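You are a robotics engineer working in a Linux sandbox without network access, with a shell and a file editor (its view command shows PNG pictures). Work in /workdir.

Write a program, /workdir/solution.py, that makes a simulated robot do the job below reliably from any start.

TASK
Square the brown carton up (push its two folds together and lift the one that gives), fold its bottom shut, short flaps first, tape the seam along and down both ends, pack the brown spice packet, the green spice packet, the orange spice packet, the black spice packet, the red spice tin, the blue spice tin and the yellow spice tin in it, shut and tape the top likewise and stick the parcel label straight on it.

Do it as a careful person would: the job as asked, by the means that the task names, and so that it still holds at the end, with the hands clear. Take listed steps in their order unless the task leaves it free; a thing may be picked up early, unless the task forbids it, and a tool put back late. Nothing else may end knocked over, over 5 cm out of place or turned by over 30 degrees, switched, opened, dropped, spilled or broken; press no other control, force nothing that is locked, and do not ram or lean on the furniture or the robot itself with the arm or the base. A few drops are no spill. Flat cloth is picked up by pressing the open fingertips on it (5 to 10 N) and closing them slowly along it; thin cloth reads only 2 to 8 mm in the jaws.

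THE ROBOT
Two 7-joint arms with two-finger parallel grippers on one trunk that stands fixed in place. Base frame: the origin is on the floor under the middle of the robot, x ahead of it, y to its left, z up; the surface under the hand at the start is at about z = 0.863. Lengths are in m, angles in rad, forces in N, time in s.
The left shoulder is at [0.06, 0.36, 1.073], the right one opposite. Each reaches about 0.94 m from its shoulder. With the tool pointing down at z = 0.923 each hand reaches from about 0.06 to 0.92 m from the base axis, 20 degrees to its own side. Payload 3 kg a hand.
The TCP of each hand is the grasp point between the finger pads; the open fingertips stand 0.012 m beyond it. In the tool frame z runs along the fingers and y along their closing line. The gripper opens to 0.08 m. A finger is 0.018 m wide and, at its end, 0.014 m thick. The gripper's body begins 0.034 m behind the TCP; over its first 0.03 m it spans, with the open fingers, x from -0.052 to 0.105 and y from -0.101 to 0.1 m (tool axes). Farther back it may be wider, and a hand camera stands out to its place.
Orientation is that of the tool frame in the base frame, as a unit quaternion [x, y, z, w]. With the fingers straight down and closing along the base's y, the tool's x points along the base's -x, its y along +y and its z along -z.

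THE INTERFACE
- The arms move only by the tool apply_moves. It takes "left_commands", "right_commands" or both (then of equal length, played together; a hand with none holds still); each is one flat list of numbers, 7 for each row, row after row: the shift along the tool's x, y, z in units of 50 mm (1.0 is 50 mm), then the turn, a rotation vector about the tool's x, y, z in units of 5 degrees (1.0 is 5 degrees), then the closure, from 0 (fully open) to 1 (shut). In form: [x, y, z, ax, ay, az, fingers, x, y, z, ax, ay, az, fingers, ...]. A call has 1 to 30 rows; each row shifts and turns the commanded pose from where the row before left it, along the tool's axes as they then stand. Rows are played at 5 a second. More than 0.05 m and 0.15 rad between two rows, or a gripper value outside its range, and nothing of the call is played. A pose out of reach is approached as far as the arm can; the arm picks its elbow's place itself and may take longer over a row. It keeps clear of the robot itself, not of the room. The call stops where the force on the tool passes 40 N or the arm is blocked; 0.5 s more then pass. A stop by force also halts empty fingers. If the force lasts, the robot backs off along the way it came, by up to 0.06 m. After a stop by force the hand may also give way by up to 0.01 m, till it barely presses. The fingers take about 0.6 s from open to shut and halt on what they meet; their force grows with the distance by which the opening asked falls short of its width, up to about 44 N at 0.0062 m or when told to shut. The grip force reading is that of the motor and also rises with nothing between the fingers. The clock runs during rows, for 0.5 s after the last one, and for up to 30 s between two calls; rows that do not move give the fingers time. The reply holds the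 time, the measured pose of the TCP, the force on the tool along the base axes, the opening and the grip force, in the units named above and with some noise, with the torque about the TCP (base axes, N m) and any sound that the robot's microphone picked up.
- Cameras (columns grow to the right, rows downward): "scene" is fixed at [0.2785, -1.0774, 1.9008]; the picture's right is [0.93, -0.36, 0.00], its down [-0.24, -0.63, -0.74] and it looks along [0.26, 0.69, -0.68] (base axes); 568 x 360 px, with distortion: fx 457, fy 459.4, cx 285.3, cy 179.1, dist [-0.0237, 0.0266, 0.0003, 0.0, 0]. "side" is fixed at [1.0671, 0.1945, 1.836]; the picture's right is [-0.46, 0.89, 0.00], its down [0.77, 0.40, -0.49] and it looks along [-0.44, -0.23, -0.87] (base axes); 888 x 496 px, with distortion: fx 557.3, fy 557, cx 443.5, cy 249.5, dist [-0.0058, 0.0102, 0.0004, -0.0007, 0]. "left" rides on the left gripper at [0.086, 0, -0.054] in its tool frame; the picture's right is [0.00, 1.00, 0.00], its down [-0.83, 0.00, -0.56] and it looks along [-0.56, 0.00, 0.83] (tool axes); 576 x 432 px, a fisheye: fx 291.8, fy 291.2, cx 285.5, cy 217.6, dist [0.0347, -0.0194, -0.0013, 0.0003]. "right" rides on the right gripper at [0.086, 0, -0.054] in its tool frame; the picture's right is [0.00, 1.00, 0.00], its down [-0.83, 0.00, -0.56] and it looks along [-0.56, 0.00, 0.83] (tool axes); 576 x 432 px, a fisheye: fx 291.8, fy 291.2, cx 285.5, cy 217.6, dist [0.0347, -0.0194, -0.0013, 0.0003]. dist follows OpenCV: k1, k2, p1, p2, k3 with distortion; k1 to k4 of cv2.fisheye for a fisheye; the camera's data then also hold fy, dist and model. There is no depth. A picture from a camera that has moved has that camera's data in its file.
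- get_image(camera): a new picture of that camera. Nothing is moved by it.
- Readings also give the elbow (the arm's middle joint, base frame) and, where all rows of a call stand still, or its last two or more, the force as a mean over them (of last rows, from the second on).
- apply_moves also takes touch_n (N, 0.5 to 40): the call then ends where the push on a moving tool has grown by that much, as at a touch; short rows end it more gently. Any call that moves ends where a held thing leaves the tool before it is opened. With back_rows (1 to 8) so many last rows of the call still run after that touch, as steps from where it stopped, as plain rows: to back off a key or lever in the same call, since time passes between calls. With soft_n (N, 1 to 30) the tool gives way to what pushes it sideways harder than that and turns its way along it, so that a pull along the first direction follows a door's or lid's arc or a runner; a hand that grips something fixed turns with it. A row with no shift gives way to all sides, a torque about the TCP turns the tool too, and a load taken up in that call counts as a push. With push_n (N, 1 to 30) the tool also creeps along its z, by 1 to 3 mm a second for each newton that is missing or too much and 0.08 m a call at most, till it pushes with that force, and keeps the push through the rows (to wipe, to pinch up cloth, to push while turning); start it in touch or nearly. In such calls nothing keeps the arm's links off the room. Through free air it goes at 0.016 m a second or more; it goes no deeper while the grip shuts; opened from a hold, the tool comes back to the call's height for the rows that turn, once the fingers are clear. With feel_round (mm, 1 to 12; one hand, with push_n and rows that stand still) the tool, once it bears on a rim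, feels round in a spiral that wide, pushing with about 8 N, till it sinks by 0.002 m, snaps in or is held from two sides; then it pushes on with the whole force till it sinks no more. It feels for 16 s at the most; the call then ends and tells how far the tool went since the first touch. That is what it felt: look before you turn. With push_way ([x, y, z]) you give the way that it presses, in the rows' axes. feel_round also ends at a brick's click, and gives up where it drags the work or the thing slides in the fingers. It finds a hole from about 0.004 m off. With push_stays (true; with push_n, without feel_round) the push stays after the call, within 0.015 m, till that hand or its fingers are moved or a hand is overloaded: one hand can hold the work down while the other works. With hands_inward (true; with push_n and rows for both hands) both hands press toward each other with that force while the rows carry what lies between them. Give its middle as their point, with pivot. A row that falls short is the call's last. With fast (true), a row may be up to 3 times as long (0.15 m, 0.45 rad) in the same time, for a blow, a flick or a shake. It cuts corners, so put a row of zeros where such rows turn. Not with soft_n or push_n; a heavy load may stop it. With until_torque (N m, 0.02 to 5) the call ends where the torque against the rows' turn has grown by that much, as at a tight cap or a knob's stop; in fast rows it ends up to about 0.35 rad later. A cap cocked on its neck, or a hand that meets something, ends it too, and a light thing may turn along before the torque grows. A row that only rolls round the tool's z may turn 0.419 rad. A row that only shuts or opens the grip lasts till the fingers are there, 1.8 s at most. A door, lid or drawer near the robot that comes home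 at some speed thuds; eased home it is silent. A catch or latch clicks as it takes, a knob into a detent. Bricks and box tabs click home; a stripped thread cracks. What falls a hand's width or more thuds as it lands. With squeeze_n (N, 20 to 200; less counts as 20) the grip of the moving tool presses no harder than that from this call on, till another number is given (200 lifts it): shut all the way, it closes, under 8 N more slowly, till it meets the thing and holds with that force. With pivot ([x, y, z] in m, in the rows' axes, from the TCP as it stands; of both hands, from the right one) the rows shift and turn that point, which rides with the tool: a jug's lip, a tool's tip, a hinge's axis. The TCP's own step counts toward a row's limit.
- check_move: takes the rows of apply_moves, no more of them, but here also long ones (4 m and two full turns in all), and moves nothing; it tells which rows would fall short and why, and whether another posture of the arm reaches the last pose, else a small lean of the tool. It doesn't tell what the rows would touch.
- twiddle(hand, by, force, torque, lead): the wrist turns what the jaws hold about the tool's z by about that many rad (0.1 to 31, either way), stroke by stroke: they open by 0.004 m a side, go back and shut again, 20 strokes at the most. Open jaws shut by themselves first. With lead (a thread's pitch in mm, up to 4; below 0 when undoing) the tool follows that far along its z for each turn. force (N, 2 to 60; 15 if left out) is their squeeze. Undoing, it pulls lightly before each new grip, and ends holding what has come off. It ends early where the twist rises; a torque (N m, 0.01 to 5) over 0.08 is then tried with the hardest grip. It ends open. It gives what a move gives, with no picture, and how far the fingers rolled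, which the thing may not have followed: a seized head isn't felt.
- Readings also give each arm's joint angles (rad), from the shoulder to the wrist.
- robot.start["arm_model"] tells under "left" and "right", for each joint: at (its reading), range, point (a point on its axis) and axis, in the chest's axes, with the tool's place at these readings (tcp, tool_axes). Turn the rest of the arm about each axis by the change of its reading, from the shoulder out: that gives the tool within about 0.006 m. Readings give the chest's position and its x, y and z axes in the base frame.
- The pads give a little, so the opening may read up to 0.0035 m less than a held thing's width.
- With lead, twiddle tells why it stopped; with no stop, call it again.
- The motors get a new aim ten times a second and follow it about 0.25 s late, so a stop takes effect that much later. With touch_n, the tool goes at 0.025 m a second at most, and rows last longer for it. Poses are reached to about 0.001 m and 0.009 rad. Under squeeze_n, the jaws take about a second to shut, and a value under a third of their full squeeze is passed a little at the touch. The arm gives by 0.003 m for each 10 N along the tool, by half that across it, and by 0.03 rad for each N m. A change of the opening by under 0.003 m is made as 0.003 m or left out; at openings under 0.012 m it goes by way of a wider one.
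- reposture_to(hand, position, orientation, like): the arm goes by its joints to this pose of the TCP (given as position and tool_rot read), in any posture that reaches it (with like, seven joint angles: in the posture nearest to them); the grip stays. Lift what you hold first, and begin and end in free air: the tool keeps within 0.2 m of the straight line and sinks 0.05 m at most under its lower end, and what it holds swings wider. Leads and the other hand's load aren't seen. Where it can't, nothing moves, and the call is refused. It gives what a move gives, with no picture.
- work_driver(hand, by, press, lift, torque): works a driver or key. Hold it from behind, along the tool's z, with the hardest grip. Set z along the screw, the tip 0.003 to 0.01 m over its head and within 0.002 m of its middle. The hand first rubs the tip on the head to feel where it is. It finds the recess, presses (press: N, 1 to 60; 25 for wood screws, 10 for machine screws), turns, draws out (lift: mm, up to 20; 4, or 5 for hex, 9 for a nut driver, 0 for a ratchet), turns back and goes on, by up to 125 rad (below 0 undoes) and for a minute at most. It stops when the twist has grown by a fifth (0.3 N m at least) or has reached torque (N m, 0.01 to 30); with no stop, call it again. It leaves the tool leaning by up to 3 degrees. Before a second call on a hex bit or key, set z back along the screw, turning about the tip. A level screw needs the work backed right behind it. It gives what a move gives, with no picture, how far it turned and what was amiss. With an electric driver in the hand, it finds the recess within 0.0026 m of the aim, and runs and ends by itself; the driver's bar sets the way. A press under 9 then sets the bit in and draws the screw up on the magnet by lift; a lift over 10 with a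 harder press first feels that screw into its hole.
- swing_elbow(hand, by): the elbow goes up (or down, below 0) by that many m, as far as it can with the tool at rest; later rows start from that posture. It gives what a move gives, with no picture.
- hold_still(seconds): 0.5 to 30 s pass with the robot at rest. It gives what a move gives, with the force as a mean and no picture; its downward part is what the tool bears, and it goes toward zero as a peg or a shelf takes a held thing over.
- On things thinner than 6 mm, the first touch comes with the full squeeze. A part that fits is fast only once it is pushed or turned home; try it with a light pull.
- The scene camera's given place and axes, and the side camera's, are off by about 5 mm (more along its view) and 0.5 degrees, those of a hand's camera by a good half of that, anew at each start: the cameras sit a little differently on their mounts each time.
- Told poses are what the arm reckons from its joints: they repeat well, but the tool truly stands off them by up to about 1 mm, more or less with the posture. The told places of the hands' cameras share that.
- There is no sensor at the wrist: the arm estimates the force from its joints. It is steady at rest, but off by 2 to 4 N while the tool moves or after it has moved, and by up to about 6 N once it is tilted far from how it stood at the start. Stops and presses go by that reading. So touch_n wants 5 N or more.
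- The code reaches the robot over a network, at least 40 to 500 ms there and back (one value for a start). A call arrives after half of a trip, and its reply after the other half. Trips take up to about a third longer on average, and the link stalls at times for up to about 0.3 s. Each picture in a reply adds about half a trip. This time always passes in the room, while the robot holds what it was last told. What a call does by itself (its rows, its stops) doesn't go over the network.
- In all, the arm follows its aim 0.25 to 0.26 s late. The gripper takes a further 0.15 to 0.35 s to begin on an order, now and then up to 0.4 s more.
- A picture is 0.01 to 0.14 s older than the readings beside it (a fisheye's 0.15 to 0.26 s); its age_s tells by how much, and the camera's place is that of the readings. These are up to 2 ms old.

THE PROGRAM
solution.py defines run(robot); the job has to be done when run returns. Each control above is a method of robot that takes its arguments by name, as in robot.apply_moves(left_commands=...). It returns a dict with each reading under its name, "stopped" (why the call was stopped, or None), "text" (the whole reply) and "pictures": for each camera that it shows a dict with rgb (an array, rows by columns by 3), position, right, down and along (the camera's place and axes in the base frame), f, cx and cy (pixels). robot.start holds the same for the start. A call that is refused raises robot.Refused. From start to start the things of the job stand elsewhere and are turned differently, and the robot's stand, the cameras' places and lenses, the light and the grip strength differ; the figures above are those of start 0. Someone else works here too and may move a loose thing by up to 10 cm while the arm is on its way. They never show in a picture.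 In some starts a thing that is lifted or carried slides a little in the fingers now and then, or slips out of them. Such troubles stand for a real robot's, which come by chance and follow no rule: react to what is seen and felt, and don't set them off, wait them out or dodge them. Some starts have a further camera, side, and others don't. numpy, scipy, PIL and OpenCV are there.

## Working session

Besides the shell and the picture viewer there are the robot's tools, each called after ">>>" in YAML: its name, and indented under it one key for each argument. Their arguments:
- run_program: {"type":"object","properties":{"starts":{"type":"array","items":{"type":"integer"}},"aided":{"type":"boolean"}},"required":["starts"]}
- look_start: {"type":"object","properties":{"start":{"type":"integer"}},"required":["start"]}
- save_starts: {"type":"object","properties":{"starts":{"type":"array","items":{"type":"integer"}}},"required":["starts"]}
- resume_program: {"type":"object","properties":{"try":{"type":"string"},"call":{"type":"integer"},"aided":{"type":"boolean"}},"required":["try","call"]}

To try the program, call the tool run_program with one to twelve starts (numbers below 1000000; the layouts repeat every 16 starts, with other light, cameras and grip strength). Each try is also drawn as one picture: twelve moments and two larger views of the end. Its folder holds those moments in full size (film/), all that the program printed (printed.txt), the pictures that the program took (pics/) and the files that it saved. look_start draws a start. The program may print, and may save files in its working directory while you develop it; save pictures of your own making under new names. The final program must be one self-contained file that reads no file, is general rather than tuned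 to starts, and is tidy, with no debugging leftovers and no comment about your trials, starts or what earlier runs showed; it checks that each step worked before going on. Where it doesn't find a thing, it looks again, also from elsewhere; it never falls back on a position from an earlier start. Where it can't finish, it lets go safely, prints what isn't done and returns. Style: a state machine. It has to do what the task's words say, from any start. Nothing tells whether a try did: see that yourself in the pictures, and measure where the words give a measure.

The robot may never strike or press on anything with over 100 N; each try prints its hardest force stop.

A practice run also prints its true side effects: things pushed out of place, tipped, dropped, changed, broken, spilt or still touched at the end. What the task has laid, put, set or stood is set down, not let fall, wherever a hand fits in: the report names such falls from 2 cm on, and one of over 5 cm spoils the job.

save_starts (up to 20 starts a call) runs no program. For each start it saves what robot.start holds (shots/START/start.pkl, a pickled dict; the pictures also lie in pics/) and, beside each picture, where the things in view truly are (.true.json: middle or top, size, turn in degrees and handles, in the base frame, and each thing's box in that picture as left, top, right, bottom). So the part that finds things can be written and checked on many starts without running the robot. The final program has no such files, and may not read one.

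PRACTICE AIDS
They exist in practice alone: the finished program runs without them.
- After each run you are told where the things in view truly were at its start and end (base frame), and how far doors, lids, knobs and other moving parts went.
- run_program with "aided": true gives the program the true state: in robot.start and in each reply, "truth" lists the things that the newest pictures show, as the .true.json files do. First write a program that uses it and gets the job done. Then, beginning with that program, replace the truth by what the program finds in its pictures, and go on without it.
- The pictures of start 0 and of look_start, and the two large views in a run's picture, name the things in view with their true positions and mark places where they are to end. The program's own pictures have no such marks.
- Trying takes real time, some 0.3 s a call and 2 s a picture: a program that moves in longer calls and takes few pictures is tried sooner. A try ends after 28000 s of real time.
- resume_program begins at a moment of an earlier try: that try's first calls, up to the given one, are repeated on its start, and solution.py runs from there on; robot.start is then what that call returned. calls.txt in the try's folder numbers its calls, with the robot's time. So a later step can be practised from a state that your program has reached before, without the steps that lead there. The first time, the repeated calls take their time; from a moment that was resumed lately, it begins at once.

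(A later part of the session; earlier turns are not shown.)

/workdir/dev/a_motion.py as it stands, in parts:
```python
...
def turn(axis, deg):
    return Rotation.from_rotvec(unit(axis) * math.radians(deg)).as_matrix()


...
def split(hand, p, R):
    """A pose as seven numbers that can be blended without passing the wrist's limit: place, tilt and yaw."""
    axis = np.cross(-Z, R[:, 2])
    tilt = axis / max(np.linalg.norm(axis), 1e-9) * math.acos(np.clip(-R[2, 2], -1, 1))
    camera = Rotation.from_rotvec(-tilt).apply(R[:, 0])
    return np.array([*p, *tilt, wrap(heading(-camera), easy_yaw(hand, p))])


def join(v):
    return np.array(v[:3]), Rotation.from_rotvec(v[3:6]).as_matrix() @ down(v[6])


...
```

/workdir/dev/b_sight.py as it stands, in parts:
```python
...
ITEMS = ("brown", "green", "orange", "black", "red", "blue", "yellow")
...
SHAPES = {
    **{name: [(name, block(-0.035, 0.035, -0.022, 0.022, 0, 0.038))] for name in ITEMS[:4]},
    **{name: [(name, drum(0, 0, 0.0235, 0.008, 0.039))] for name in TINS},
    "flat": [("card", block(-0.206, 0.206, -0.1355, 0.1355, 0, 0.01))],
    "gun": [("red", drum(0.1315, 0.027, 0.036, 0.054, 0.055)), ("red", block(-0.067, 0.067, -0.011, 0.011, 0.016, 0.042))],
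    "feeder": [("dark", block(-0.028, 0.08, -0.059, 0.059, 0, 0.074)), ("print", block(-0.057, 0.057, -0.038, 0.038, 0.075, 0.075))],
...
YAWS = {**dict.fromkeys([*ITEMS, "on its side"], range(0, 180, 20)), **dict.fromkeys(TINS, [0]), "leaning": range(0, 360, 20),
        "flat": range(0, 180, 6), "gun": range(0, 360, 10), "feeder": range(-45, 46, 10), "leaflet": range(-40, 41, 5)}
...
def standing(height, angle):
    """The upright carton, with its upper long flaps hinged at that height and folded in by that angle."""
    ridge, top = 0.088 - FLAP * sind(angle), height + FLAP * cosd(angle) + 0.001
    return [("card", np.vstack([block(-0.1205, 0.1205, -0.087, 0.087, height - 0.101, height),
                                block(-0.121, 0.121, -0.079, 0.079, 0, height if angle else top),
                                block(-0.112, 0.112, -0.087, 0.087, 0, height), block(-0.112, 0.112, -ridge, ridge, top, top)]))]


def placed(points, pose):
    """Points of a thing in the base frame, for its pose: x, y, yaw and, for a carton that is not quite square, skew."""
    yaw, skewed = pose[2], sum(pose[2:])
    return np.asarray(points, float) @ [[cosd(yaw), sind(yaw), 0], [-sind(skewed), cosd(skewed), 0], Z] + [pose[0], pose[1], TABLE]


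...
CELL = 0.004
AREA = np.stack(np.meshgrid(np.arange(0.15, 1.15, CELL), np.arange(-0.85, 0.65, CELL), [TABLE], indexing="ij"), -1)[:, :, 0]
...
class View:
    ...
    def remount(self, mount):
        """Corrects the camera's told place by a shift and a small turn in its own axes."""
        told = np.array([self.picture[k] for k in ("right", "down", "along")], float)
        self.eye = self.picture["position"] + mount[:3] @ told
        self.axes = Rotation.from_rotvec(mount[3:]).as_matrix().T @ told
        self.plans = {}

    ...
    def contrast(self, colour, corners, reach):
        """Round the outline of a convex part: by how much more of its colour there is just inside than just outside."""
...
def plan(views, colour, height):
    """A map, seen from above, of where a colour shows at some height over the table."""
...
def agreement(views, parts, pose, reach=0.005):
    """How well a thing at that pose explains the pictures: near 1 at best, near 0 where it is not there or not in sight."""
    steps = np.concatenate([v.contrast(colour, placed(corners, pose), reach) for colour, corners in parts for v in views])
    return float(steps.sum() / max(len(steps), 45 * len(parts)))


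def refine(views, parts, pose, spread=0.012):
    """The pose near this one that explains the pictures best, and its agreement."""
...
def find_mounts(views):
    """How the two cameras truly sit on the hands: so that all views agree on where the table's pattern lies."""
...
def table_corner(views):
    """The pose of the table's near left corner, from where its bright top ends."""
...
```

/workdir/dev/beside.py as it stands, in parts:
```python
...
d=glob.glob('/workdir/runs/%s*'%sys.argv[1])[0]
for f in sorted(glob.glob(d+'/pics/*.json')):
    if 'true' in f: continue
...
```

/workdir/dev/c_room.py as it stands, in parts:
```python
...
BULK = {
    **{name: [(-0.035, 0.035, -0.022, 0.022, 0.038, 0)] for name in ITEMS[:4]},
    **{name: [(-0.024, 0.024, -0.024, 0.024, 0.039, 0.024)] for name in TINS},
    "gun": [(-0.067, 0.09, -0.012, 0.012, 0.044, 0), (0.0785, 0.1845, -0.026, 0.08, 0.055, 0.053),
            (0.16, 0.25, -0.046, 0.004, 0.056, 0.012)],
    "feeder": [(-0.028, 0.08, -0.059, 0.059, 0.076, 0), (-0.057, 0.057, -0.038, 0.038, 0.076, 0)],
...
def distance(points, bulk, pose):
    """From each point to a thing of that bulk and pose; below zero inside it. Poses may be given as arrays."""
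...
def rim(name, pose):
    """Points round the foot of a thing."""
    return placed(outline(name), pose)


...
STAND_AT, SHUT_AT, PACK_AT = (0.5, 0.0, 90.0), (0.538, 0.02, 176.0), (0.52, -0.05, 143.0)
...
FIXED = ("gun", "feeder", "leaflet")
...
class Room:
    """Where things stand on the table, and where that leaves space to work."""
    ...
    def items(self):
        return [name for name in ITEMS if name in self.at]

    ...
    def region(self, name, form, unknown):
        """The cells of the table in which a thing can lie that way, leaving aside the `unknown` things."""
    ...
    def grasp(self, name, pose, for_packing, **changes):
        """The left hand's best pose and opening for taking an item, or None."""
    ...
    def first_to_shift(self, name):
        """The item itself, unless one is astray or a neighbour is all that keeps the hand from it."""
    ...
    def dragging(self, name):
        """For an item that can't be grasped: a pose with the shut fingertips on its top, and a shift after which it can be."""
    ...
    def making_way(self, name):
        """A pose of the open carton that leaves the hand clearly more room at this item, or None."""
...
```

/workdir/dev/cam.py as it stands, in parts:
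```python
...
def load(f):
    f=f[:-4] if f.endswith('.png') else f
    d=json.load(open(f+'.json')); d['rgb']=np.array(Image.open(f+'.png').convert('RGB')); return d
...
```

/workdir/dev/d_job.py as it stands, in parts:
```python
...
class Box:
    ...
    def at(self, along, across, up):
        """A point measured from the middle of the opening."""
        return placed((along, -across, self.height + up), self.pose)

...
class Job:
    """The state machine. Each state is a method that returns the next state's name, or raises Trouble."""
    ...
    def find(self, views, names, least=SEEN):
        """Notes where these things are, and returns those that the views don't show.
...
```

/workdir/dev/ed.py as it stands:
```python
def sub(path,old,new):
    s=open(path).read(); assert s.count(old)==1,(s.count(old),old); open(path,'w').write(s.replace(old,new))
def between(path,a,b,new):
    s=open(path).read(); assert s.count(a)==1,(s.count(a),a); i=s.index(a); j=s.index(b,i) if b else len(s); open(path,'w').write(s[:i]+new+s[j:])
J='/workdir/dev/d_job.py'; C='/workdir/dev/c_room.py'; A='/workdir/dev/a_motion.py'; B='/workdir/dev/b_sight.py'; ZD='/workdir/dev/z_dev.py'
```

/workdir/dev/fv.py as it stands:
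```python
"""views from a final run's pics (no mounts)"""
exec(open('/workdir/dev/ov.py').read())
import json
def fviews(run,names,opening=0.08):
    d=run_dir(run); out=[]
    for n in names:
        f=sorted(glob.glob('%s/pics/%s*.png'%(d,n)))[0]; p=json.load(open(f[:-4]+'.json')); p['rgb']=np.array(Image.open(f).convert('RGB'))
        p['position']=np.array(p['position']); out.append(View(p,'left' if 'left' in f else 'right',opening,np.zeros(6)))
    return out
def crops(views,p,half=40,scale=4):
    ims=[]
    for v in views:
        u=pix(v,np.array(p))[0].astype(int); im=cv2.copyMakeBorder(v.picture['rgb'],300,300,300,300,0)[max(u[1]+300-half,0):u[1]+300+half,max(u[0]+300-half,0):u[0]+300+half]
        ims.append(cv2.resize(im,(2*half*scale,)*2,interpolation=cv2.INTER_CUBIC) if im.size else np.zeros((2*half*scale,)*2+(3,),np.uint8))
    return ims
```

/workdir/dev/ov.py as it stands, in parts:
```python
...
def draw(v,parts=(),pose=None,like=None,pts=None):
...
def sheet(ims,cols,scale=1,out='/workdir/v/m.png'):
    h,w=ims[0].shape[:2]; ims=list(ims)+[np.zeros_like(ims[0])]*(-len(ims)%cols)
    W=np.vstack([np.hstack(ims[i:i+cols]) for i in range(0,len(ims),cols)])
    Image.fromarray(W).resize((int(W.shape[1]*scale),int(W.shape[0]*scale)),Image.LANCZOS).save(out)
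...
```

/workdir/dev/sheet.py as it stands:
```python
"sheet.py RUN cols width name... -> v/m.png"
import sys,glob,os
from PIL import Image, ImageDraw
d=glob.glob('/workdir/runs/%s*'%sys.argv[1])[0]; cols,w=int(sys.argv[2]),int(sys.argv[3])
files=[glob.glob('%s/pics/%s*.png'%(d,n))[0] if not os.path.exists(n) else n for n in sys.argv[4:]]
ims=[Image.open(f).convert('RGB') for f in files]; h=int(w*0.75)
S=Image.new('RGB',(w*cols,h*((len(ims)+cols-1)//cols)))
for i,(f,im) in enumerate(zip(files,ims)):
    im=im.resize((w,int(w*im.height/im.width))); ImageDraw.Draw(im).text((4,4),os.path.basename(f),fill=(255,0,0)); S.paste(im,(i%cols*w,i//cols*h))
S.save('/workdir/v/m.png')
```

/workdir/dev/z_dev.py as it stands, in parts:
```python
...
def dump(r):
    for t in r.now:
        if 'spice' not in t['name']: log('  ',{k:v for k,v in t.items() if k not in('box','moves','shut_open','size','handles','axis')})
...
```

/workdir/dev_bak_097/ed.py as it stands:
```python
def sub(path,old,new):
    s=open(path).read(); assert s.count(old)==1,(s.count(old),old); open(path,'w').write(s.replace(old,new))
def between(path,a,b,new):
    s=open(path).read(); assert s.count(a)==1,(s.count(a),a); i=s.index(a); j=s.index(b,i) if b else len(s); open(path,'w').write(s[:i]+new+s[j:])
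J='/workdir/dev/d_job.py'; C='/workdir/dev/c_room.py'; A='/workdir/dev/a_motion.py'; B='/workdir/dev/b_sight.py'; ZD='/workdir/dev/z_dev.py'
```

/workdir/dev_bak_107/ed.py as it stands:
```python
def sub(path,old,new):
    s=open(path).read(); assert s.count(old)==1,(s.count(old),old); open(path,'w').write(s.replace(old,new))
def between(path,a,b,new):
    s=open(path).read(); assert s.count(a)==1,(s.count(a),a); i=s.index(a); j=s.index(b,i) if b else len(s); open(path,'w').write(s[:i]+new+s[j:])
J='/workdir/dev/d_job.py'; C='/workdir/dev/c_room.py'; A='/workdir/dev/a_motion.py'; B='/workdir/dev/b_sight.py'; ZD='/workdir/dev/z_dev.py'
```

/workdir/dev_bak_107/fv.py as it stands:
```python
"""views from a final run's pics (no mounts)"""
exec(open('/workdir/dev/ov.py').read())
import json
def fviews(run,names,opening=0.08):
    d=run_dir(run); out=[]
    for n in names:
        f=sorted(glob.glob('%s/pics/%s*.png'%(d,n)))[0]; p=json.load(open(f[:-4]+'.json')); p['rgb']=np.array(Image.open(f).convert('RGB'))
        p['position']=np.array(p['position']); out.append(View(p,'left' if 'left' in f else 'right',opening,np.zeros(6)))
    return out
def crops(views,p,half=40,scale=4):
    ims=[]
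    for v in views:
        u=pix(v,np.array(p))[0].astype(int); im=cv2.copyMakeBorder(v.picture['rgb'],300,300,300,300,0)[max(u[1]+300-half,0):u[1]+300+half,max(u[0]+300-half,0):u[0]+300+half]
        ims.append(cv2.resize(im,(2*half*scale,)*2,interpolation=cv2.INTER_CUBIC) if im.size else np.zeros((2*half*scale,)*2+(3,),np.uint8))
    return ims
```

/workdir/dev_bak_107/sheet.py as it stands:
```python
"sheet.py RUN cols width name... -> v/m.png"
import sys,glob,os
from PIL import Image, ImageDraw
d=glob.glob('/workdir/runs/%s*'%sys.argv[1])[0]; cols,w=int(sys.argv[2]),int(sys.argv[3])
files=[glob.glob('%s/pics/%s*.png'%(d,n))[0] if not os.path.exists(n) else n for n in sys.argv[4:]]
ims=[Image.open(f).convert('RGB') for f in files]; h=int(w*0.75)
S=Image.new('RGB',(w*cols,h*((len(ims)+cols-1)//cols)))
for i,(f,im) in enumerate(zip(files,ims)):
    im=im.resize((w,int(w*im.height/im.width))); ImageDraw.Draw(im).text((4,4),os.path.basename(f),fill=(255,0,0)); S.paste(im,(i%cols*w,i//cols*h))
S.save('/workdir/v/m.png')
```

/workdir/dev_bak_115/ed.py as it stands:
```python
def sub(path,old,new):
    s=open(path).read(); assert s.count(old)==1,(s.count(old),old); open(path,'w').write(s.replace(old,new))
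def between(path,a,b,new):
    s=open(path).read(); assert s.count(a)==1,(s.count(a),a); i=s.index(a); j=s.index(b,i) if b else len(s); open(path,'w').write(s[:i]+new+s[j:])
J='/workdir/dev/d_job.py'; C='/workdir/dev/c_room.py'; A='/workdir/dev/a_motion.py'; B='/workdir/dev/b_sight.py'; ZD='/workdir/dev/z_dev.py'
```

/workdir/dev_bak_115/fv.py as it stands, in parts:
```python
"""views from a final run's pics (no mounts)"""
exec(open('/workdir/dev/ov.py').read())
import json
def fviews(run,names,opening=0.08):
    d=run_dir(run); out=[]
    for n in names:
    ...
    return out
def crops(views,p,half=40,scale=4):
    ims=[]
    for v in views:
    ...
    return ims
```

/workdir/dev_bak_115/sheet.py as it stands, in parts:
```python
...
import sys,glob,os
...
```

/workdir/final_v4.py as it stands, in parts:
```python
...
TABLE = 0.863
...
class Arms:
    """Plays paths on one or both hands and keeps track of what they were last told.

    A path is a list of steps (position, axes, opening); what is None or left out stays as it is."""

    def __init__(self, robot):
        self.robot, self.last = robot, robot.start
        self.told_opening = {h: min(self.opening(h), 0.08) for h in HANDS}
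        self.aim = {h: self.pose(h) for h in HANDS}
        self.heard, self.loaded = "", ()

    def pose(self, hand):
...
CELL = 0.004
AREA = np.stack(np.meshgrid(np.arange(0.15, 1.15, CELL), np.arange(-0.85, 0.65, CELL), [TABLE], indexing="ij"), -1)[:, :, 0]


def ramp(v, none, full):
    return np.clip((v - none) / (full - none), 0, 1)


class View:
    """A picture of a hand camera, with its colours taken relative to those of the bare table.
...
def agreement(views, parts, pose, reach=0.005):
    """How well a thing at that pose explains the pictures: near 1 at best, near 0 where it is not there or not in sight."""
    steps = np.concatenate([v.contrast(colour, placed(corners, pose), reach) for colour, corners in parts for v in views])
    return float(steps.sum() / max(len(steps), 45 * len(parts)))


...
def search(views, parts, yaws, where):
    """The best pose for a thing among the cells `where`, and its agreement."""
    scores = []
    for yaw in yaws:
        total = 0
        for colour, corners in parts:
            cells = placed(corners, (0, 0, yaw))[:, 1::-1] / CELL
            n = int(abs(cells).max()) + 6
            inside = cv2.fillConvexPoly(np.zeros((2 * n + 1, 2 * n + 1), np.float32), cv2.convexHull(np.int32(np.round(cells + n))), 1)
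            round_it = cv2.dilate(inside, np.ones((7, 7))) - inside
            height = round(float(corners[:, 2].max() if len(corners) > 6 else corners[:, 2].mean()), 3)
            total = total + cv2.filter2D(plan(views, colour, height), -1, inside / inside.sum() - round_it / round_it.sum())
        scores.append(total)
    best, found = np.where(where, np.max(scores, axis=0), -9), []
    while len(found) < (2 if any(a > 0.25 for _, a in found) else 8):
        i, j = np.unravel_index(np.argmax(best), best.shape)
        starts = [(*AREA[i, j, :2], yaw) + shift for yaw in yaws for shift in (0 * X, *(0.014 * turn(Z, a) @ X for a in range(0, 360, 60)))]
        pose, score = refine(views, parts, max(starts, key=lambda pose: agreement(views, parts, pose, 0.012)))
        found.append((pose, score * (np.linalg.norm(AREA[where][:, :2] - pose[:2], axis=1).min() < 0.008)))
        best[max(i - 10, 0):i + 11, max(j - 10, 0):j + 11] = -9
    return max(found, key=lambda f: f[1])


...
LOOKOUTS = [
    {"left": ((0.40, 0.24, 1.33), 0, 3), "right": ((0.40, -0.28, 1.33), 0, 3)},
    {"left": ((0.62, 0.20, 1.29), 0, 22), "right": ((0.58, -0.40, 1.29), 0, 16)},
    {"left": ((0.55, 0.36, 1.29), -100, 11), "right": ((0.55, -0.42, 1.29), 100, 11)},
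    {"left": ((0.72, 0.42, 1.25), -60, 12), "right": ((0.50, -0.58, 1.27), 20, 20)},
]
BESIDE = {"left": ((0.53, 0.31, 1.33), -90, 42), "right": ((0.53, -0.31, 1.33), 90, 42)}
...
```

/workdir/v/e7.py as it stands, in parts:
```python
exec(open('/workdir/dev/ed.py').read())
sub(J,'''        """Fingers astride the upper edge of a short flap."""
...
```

```bash
cd /workdir; python3 dev/sheet.py 116_start95 3 480 runs/116_start95/pics/639_left.png runs/116_start102/pics/436_left.png runs/116_start103/pics/411_left.png runs/116_start95/pics/640_right.png runs/116_start102/pics/437_right.png runs/116_start103/pics/412_right.png; cp v/m.png v/a.png; ls runs/116_start95/pics/*.png | xargs -n1 basename | awk -F_ '$1>=331 && $1<=490' | tr '\n' ' '; echo;  ls runs/116_start110/pics/*.png | xargs -n1 basename | awk -F_ '$1>=455' | tr '\n' ' '
```

```text
331_right.png 340_left.png 341_right.png 343_left.png 344_right.png 346_left.png 348_left.png 351_left.png 352_right.png 354_left.png 356_left.png 362_left.png 363_right.png 365_left.png 366_right.png 369_left.png 371_left.png 373_left.png 374_right.png 376_left.png 378_left.png 380_left.png 382_left.png 389_left.png 390_right.png 392_left.png 393_right.png 395_left.png 397_left.png 399_left.png 400_right.png 402_left.png 405_left.png 407_left.png 409_left.png 415_left.png 416_right.png 418_left.png 419_right.png 422_left.png 424_left.png 426_left.png 427_right.png 429_left.png 431_left.png 433_left.png 435_left.png 442_left.png 443_right.png 446_left.png 447_right.png 449_left.png 451_left.png 453_left.png 454_right.png 456_left.png 458_left.png 460_left.png 463_left.png 466_left.png 477_left.png 481_left.png 484_right.png 
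460_left.png 461_right.png 463_right.png 466_right.png 471_right.png 475_right.png 491_left.png 492_right.png 494_right.png 496_right.png 507_right.png 509_right.png 511_left.png 512_right.png 518_right.png 521_right.png 549_left.png 550_right.png 552_right.png 560_right.png 568_left.png 569_right.png 582_left.png 583_right.png 585_right.png 587_right.png 596_right.png 598_right.png 
```

View /workdir/v/a.png

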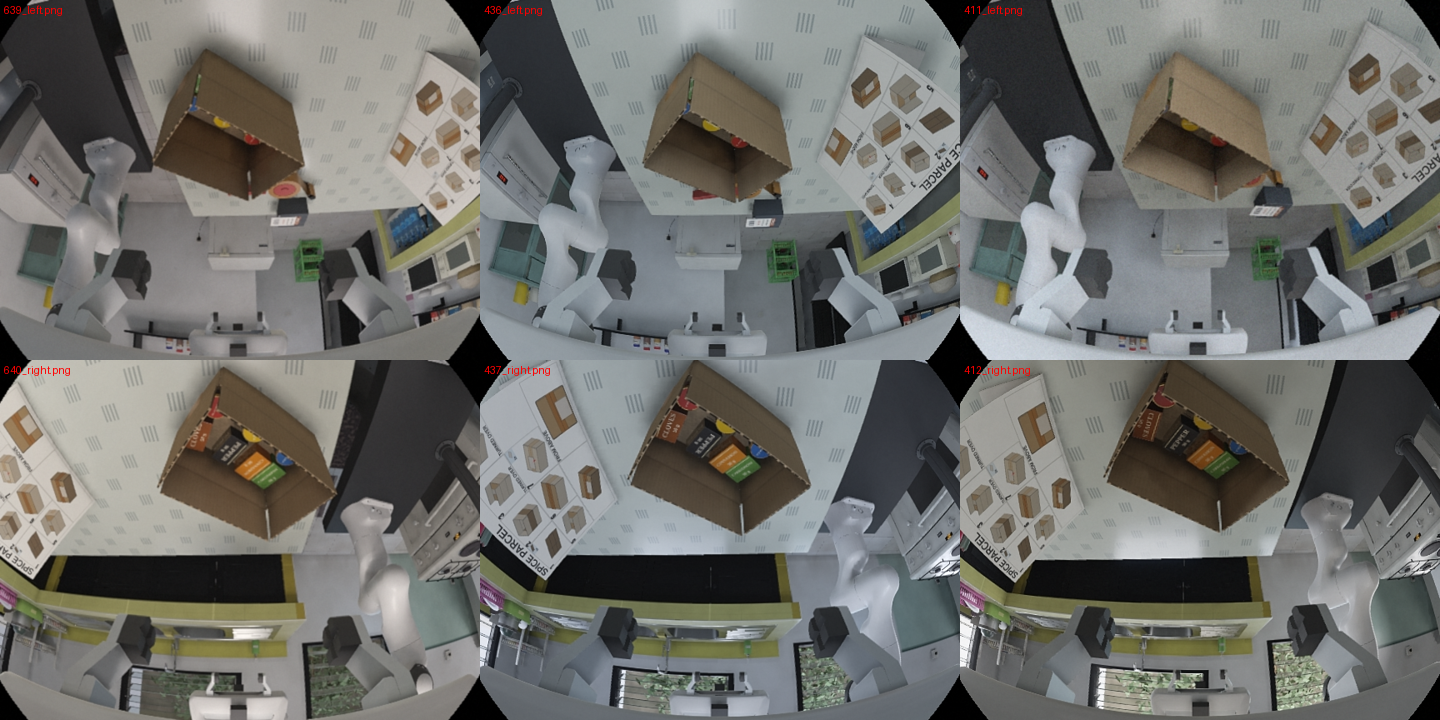

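```bash
cd /workdir; python3 dev/sheet.py 116_start95 3 480 340_left 343_left 354_left 356_left 380_left 382_left 456_left 477_left 481_left
```

```text
(no output)
```

View /workdir/v/m.png

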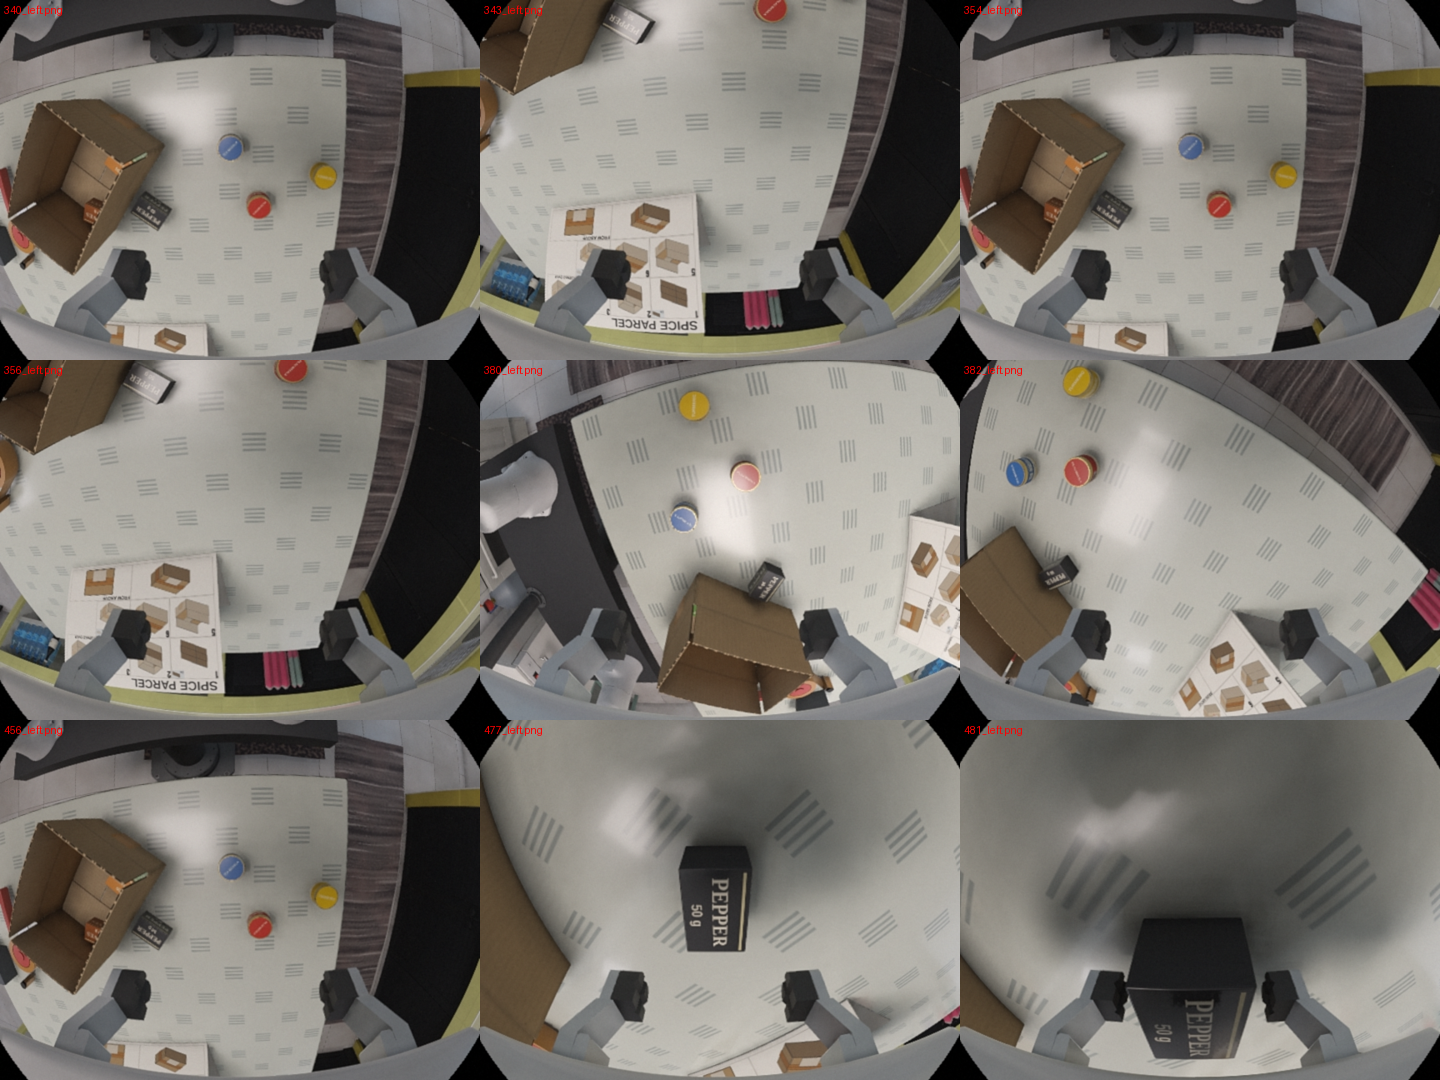

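```bash
cd /workdir; cat > /tmp/t.py <<'E'
exec(open('/workdir/dev/fv.py').read())
import pickle
run='116_start95'
vs=fviews(run,['002_left','003_right','006_left','007_right','009_left','010_right'])
M=find_mounts(vs)
job=Job.__new__(Job); job.room=room=Room(); job.lifted={'black'}
room.corner=table_corner(vs); print(room.corner)
print(job.find(vs,FIXED)); 
def V(names):
    out=fviews(run,names)
    for v in out: v.remount(M[v.hand])
    return out
for pair,four in ((['373_left','374_right'],['376_left','378_left','380_left','382_left']),(['453_left','454_right'],['456_left','458_left','460_left','463_left'])):
    pose,s=refine(V(pair),standing(0.103,0),np.array([*PACK_AT,0]),0.03); room.at['open']=pose[:3]
    print(job.find(V(four),ITEMS[3:]))
    print({k:np.round(v,3).tolist() for k,v in room.at.items()},room.form)
    print('gap',distance(rim('black',room.at['black']),BULK['open'],room.at['open']).min())
    print('first',room.first_to_shift('black'),'grasp',room.grasp('black',room.at['black'],False),'way',room.making_way('black'),'drag',room.dragging('black'))
    pickle.dump((room.at,room.form,room.corner),open('/tmp/room_%s.pkl'%pair[0][:3],'wb'))
E
python3 /tmp/t.py; sed -n 425,445p runs/116_start95/calls.txt
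```

```text
(np.float64(0.2943157798400094), np.float64(0.4545483711742545), 2)
[]
[]
{'gun': [0.552, -0.394, 4.798], 'leaflet': [0.988, -0.052, 7.493], 'feeder': [0.719, -0.554, 3.112], 'open': [0.512, -0.045, 142.479], 'yellow': [0.525, 0.41, 11.002], 'red': [0.583, 0.284, 50.468], 'blue': [0.474, 0.229, 10.958], 'black': [0.638, -0.256, 24.486]} {'gun': 'gun', 'leaflet': 'leaflet', 'feeder': 'feeder', 'yellow': 'yellow', 'red': 'red', 'blue': 'blue', 'black': 'black'}
gap 0.06878249995987006
first black grasp None way None drag None
[]
{'gun': [0.552, -0.394, 4.798], 'leaflet': [0.988, -0.052, 7.493], 'feeder': [0.719, -0.554, 3.112], 'open': [0.512, -0.045, 142.447], 'yellow': [0.525, 0.41, 18.771], 'red': [0.584, 0.283, 48.163], 'blue': [0.474, 0.229, 11.178], 'black': [0.601, 0.06, 52.792]} {'gun': 'gun', 'leaflet': 'leaflet', 'feeder': 'feeder', 'yellow': 'yellow', 'red': 'red', 'blue': 'blue', 'black': 'black'}
gap 0.010400916597459287
first black grasp (array([0.60120574, 0.06038525, 0.889     ]), array([[ 0.52369895,  0.79644159, -0.30235773],
       [ 0.68973865, -0.60471546, -0.3982208 ],
       [-0.5       ,  0.        , -0.8660254 ]]), 0.062) way [ 5.00e-01 -1.30e-01  1.43e+02] drag (array([0.59816513, 0.05607414, 0.92182849]), array([[ 0.91177973,  0.40812896,  0.04569973],
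       [ 0.33186068, -0.66666067, -0.66740695],
       [-0.2419219 ,  0.62369407, -0.74328965]]), array([-0.01880835,  0.08801276,  0.        ]))
425 1081.4 s get_image
426 1082.9 s apply_moves
427 1085.2 s apply_moves
428 1085.5 s get_image
429 1088.5 s apply_moves
430 1090.2 s apply_moves
431 1090.5 s get_image
432 1095.9 s apply_moves
433 1098.3 s apply_moves
434 1099.5 s apply_moves
435 1101.3 s apply_moves
436 1107.2 s apply_moves
437 1108.1 s apply_moves
438 1110.7 s apply_moves
439 1113.4 s apply_moves
440 1114.6 s apply_moves
441 1120.6 s apply_moves
442 1120.8 s get_image
443 1122.3 s apply_moves
444 1124.7 s apply_moves
445 1124.9 s get_image
```

```bash
cd /workdir; cat > /tmp/t2.py <<'E'
exec(open('/workdir/dev/fv.py').read())
import pickle
run='116_start95'
vs=fviews(run,['002_left','003_right','006_left','007_right','009_left','010_right'])
M=find_mounts(vs)
at,form,corner=pickle.load(open('/tmp/room_373.pkl','rb'))
vs=fviews(run,['376_left','378_left','380_left','382_left'])
for v in vs: v.remount(M[v.hand]); v.screen=at['open']
ghost,true=at['black'],np.array([0.601,0.06,52.8])
for p in (ghost,true):
    print(p,agreement(vs,SHAPES['black'],p),[(len(s),round(float(s.mean()),2) if len(s) else None) for s in [v.contrast('black',placed(SHAPES['black'][0][1],p),0.005) for v in vs]])
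ims=[]
for v in vs:
    ims.append(draw(v,SHAPES['black'],ghost))
sheet(ims,2,0.9)
E
python3 /tmp/t2.py
```

```text
[ 0.63811617 -0.25606578 24.48555624] 0.18868084251880646 [(0, None), (26, 0.33), (0, None), (0, None)]
[ 0.601  0.06  52.8  ] 0.276565283536911 [(90, 0.3), (83, 0.2), (90, 0.32), (90, 0.29)]
```

View /workdir/v/m.png

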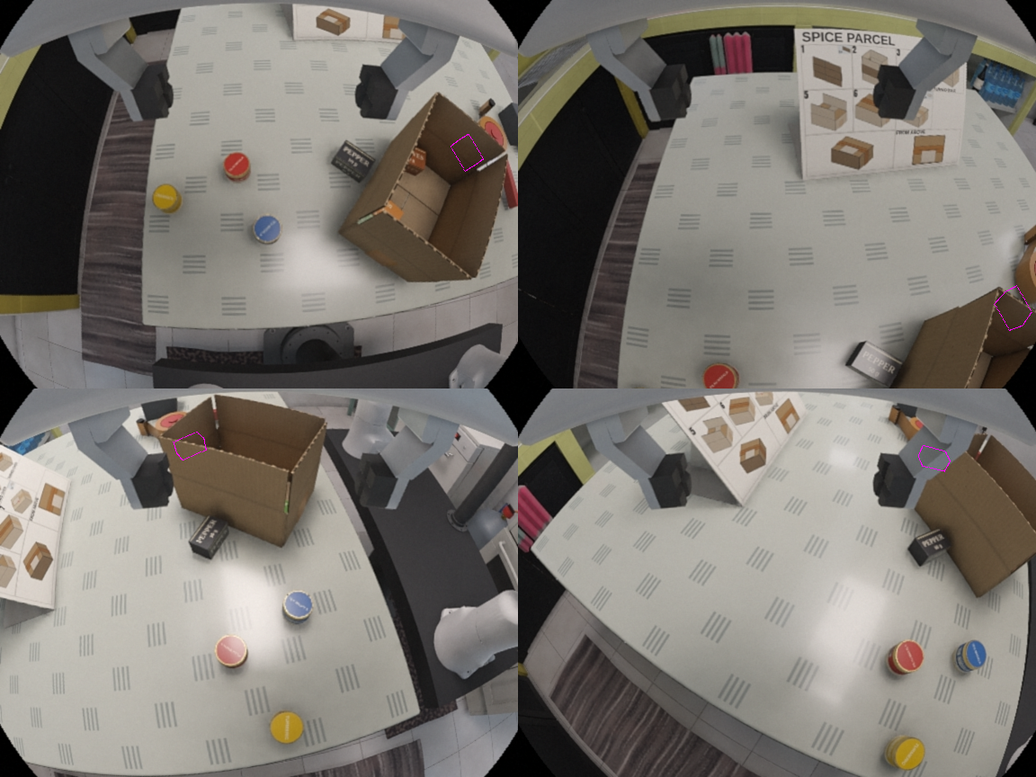

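```bash
cd /workdir; cat > /tmp/t3.py <<'E'
exec(open('/tmp/t2.py').read().split('ghost,true')[0])
room=Room(); room.at=dict(at); room.form=dict(form); room.corner=corner
where=room.region('black','black',list(ITEMS[3:]))
colour,corners=SHAPES['black'][0]
P=plan(vs,'black',0.038)
cover=np.sum([~np.isnan(v.plans['black',0.038]) for v in vs],axis=0)
scores=[]
for yaw in YAWS['black']:
    cells = placed(corners, (0, 0, yaw))[:, 1::-1] / CELL
    n = int(abs(cells).max()) + 6
    inside = cv2.fillConvexPoly(np.zeros((2 * n + 1, 2 * n + 1), np.float32), cv2.convexHull(np.int32(np.round(cells + n))), 1)
    round_it = cv2.dilate(inside, np.ones((7, 7))) - inside
    scores.append(cv2.filter2D(P, -1, inside / inside.sum() - round_it / round_it.sum()))
best=np.where(where,np.max(scores,axis=0),-9); S=best.copy()
for k in range(10):
    i,j=np.unravel_index(np.argmax(best),best.shape); 
    starts = [(*AREA[i, j, :2], yaw) + shift for yaw in YAWS['black'] for shift in (0 * X, *(0.014 * turn(Z, a) @ X for a in range(0, 360, 60)))]
    pose, score = refine(vs, SHAPES['black'], max(starts, key=lambda pose: agreement(vs, SHAPES['black'], pose, 0.012)))
    print(np.round(AREA[i,j,:2],3),round(float(best[i,j]),2),cover[i,j],np.round(pose,3),round(score,2)); best[max(i - 10, 0):i + 11, max(j - 10, 0):j + 11] = -9
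ims=[np.uint8(np.dstack([np.clip(m,0,1)*255]*3))[::-1,::-1][30:220,40:260] for m in (P,cover/4,S*2)]
sheet(ims,3,2)
E
python3 /tmp/t3.py
```

```text
[0.578 0.046] 0.43 4 [5.6600e-01 3.5000e-02 1.2766e+02] 0.09
[ 0.654 -0.278] 0.2 1 [ 0.638 -0.256 24.486] 0.19
[0.602 0.09 ] 0.2 4 [5.97000e-01 8.00000e-02 1.45033e+02] 0.15
[0.49  0.106] 0.19 3 [ 0.452  0.067 49.862] 0.1
[0.622 0.014] 0.19 4 [ 6.20000e-01 -4.00000e-02  1.58229e+02] 0.15
[0.998 0.174] 0.19 3 [  1.027   0.157 -25.572] 0.08
[0.442 0.094] 0.19 3 [ 0.462  0.074 49.387] 0.1
[0.534 0.078] 0.19 3 [5.6500e-01 1.3000e-02 4.8661e+01] 0.1
[0.338 0.046] 0.18 2 [3.2200e-01 1.2000e-02 8.4847e+01] 0.02
[0.302 0.442] 0.16 2 [ 0.314  0.446 -1.762] 0.09
```

View /workdir/v/m.png

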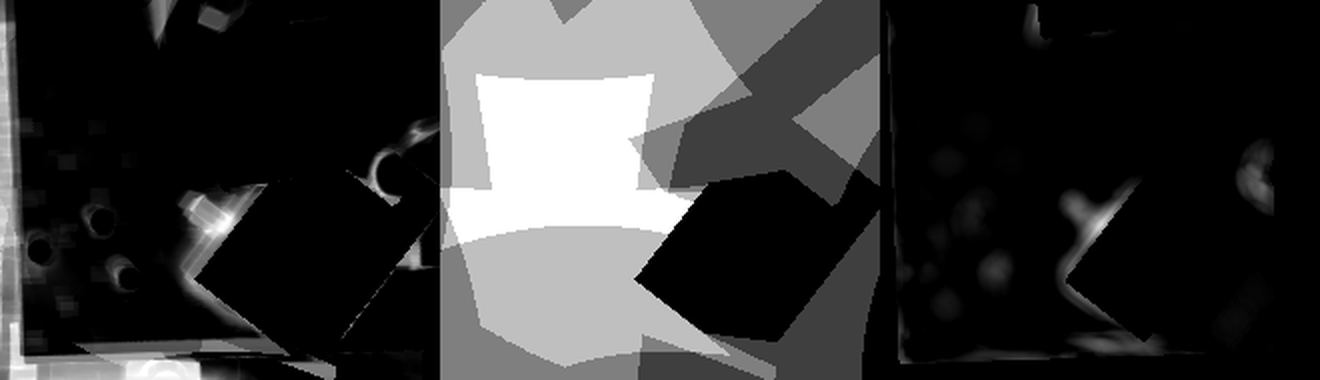

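```bash
cd /workdir; python3 dev/sheet.py 116_start110 3 480 460_left 471_right 475_right 491_left 492_right 494_right 549_left 550_right 583_right; python3 - <<'E'
L=open('/workdir/runs/116_start110/calls.txt').read().splitlines()
idx=[i for i,l in enumerate(L) if 'get_image' in l]
import glob
pics=sorted(glob.glob('/workdir/runs/116_start110/pics/*.png'))
pics=[p.split('/')[-1] for p in pics if not p.split('/')[-1].startswith('000')]
m=dict(zip(idx,pics))
a=[i for i in idx if m[i].startswith('471')][0]; b=[i for i in idx if m[i].startswith('494')][0]
print('; '.join(L[i].replace(' s apply_moves','')+' '+m.get(i,'') for i in range(a,b+1)))
E
```

```text
422 919.2 s get_image 471_right.png; 423 921.0 ; 424 922.0 ; 425 922.1 s get_image 475_right.png; 426 925.3 ; 427 928.2 ; 428 930.2 ; 429 932.0 ; 430 938.6 ; 431 939.4 ; 432 940.4 ; 433 942.0 ; 434 945.6 ; 435 950.8 ; 436 953.6 ; 437 956.0 ; 438 957.8 ; 439 959.3 ; 440 962.9 ; 441 963.0 s get_image 491_left.png; 442 963.1 s get_image 492_right.png; 443 966.9 ; 444 967.0 s get_image 494_right.png
```

View /workdir/v/m.png

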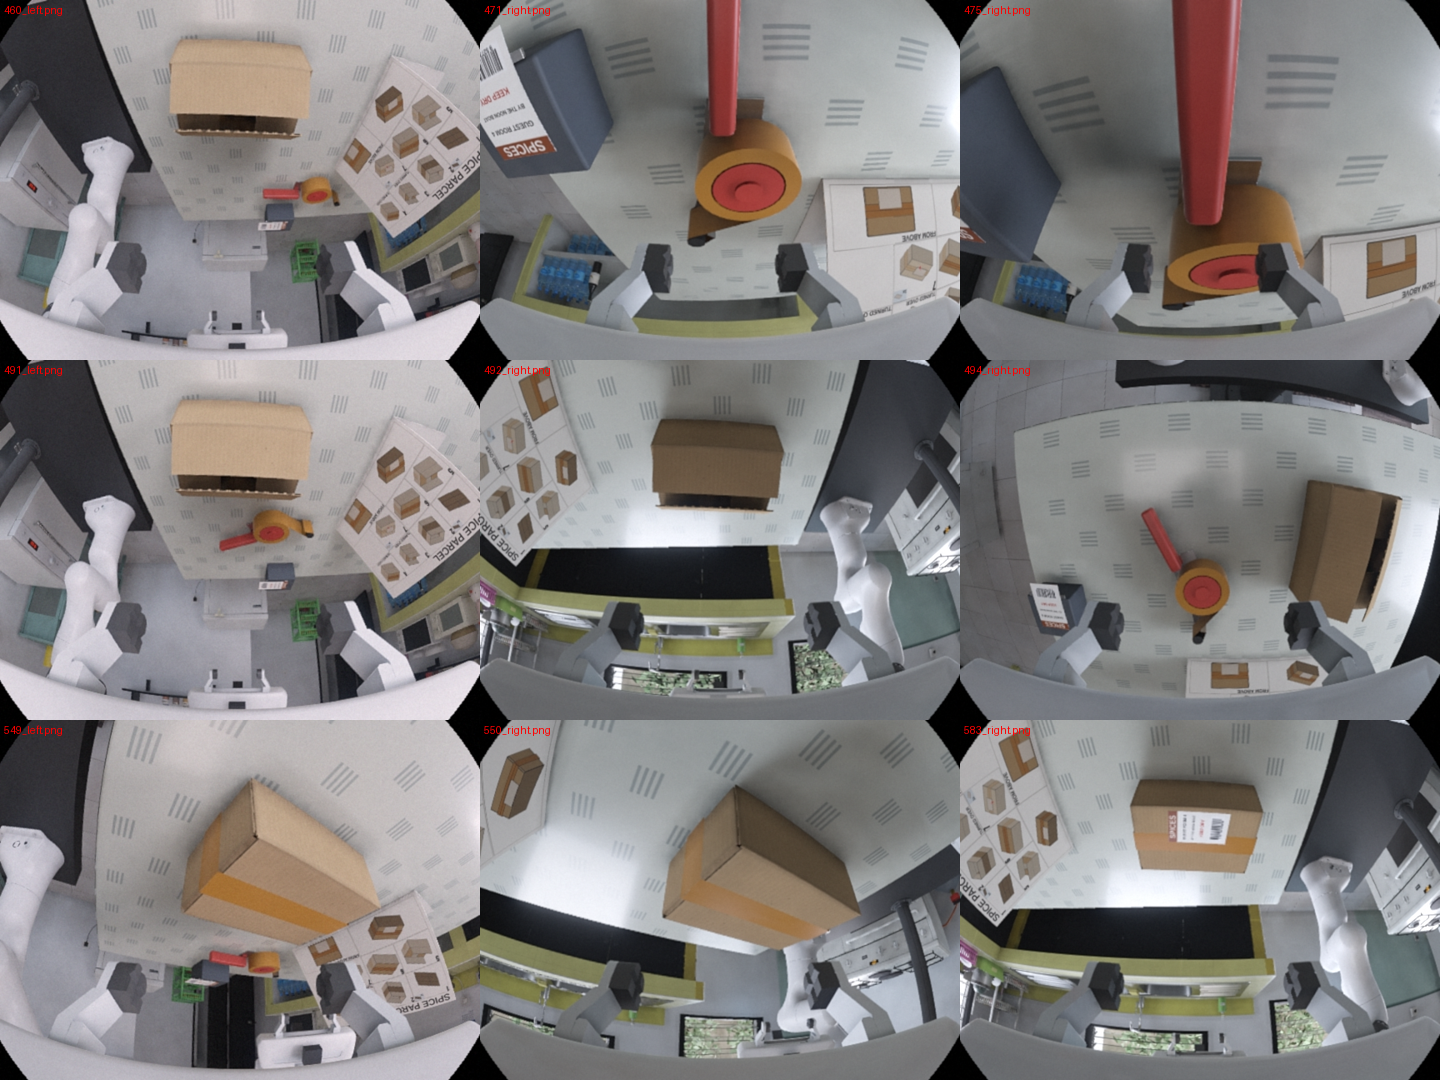

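```bash
cd /workdir; cat > /tmp/e.py <<'E'
exec(open('/workdir/dev/ed.py').read())
sub(B,'''        starts = [(*AREA[i, j, :2], yaw) + shift for yaw in yaws for shift in (0 * X, *(0.014 * turn(Z, a) @ X for a in range(0, 360, 60)))]
''','''        starts = [(*AREA[i, j, :2], yaw) + shift for yaw in yaws for shift in AROUND]
''')
sub(B,'''[TABLE], indexing="ij"), -1)[:, :, 0]


def ramp''','''[TABLE], indexing="ij"), -1)[:, :, 0]
# A shadow can draw a peak of the coarse search aside, so the fine search tries these places round it.
AROUND = [0.014 * ring * turn(Z, a) @ X for ring, step in enumerate((360, 60, 30)) for a in range(0, 360, step)]


def ramp''')
sub(B,"max(len(steps), 45 * len(parts))","max(len(steps), 45 * len(parts) * math.sqrt(len(views)))")
E
python3 /tmp/e.py
cat > dev/regress.py <<'E'
"regress.py FILE OUT RUNGLOB...: survey and in-pack searches of final-build runs with that program"
import sys,glob,json,pickle,time,os
os.environ['OMP_NUM_THREADS']='1'
exec(open(sys.argv[1]).read())
from PIL import Image
cv2.setNumThreads(1)
def load(f,M=None):
    p=json.load(open(f)); p['rgb']=np.array(Image.open(f[:-5]+'.png').convert('RGB')); p['position']=np.array(p['position'])
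    h='left' if 'left' in f else 'right'; return View(p,h,0.08,np.zeros(6) if M is None else M[h])
def at(f,eye): return np.linalg.norm(np.array(json.load(open(f))['position'])-eye)<0.025
out={}
for d in sorted(sum((glob.glob('/workdir/runs/'+g) for g in sys.argv[3:]),[])):
    fs=[f for f in sorted(glob.glob(d+'/pics/*.json')) if '/000_' not in f and 'true' not in f]
    t=time.time(); vs=[load(f) for f in fs[:6]]; M=find_mounts(vs)
    job=Job.__new__(Job); job.room=room=Room(); job.lifted=set(); room.corner=table_corner(vs)
    missing=job.find(vs,('flat',*FIXED,*ITEMS))
    out[d,'survey']={k:(p,agreement(vs,SHAPES[k],p)) for k,p in room.at.items()}
    print(d[14:],missing,round(time.time()-t),flush=True)
    room.at.pop('flat',None)
    for k in ITEMS: room.at.pop(k,None)
    n=0
    for i in range(6,len(fs)-3):
        if at(fs[i],BESIDE['left'][0]) and at(fs[i+2],LOOKOUTS[0]['left'][0]) and at(fs[i+3],LOOKOUTS[1]['left'][0]):
            pose,s=refine([load(f,M) for f in fs[i:i+2]],standing(0.103,0),np.array([*PACK_AT,0]),0.03)
            if s<0.3: continue
            room.at['open']=pose[:3]; vs=[load(f,M) for f in fs[i+2:i+4]]
            for v in vs: v.screen=pose[:3]
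            out[d,fs[i+2][-13:-5]]={k:search(vs,SHAPES[k],YAWS[k],room.region(k,k,ITEMS)) for k in ('black','brown','red','blue')}
            n+=1
            if n>3: break
    pickle.dump(out,open(sys.argv[2],'wb'))
E
cat dev/[a-y]_*.py > /tmp/v5.py
(python3 dev/regress.py final_v4.py /tmp/old.pkl '116_*' '115_*' '107_*' > /tmp/old.txt 2>&1 &) ; (python3 dev/regress.py /tmp/v5.py /tmp/new.pkl '116_*' '115_*' '107_*' > /tmp/new.txt 2>&1 &)
cat > solution.py <<'E'
def run(robot):
    print(robot.start["text"])
    for c in ("scene","right","left"): robot.get_image(camera=c)
    try: robot.get_image(camera="side")
    except Exception as e: print(e)
E
```

```text
(no output)
```

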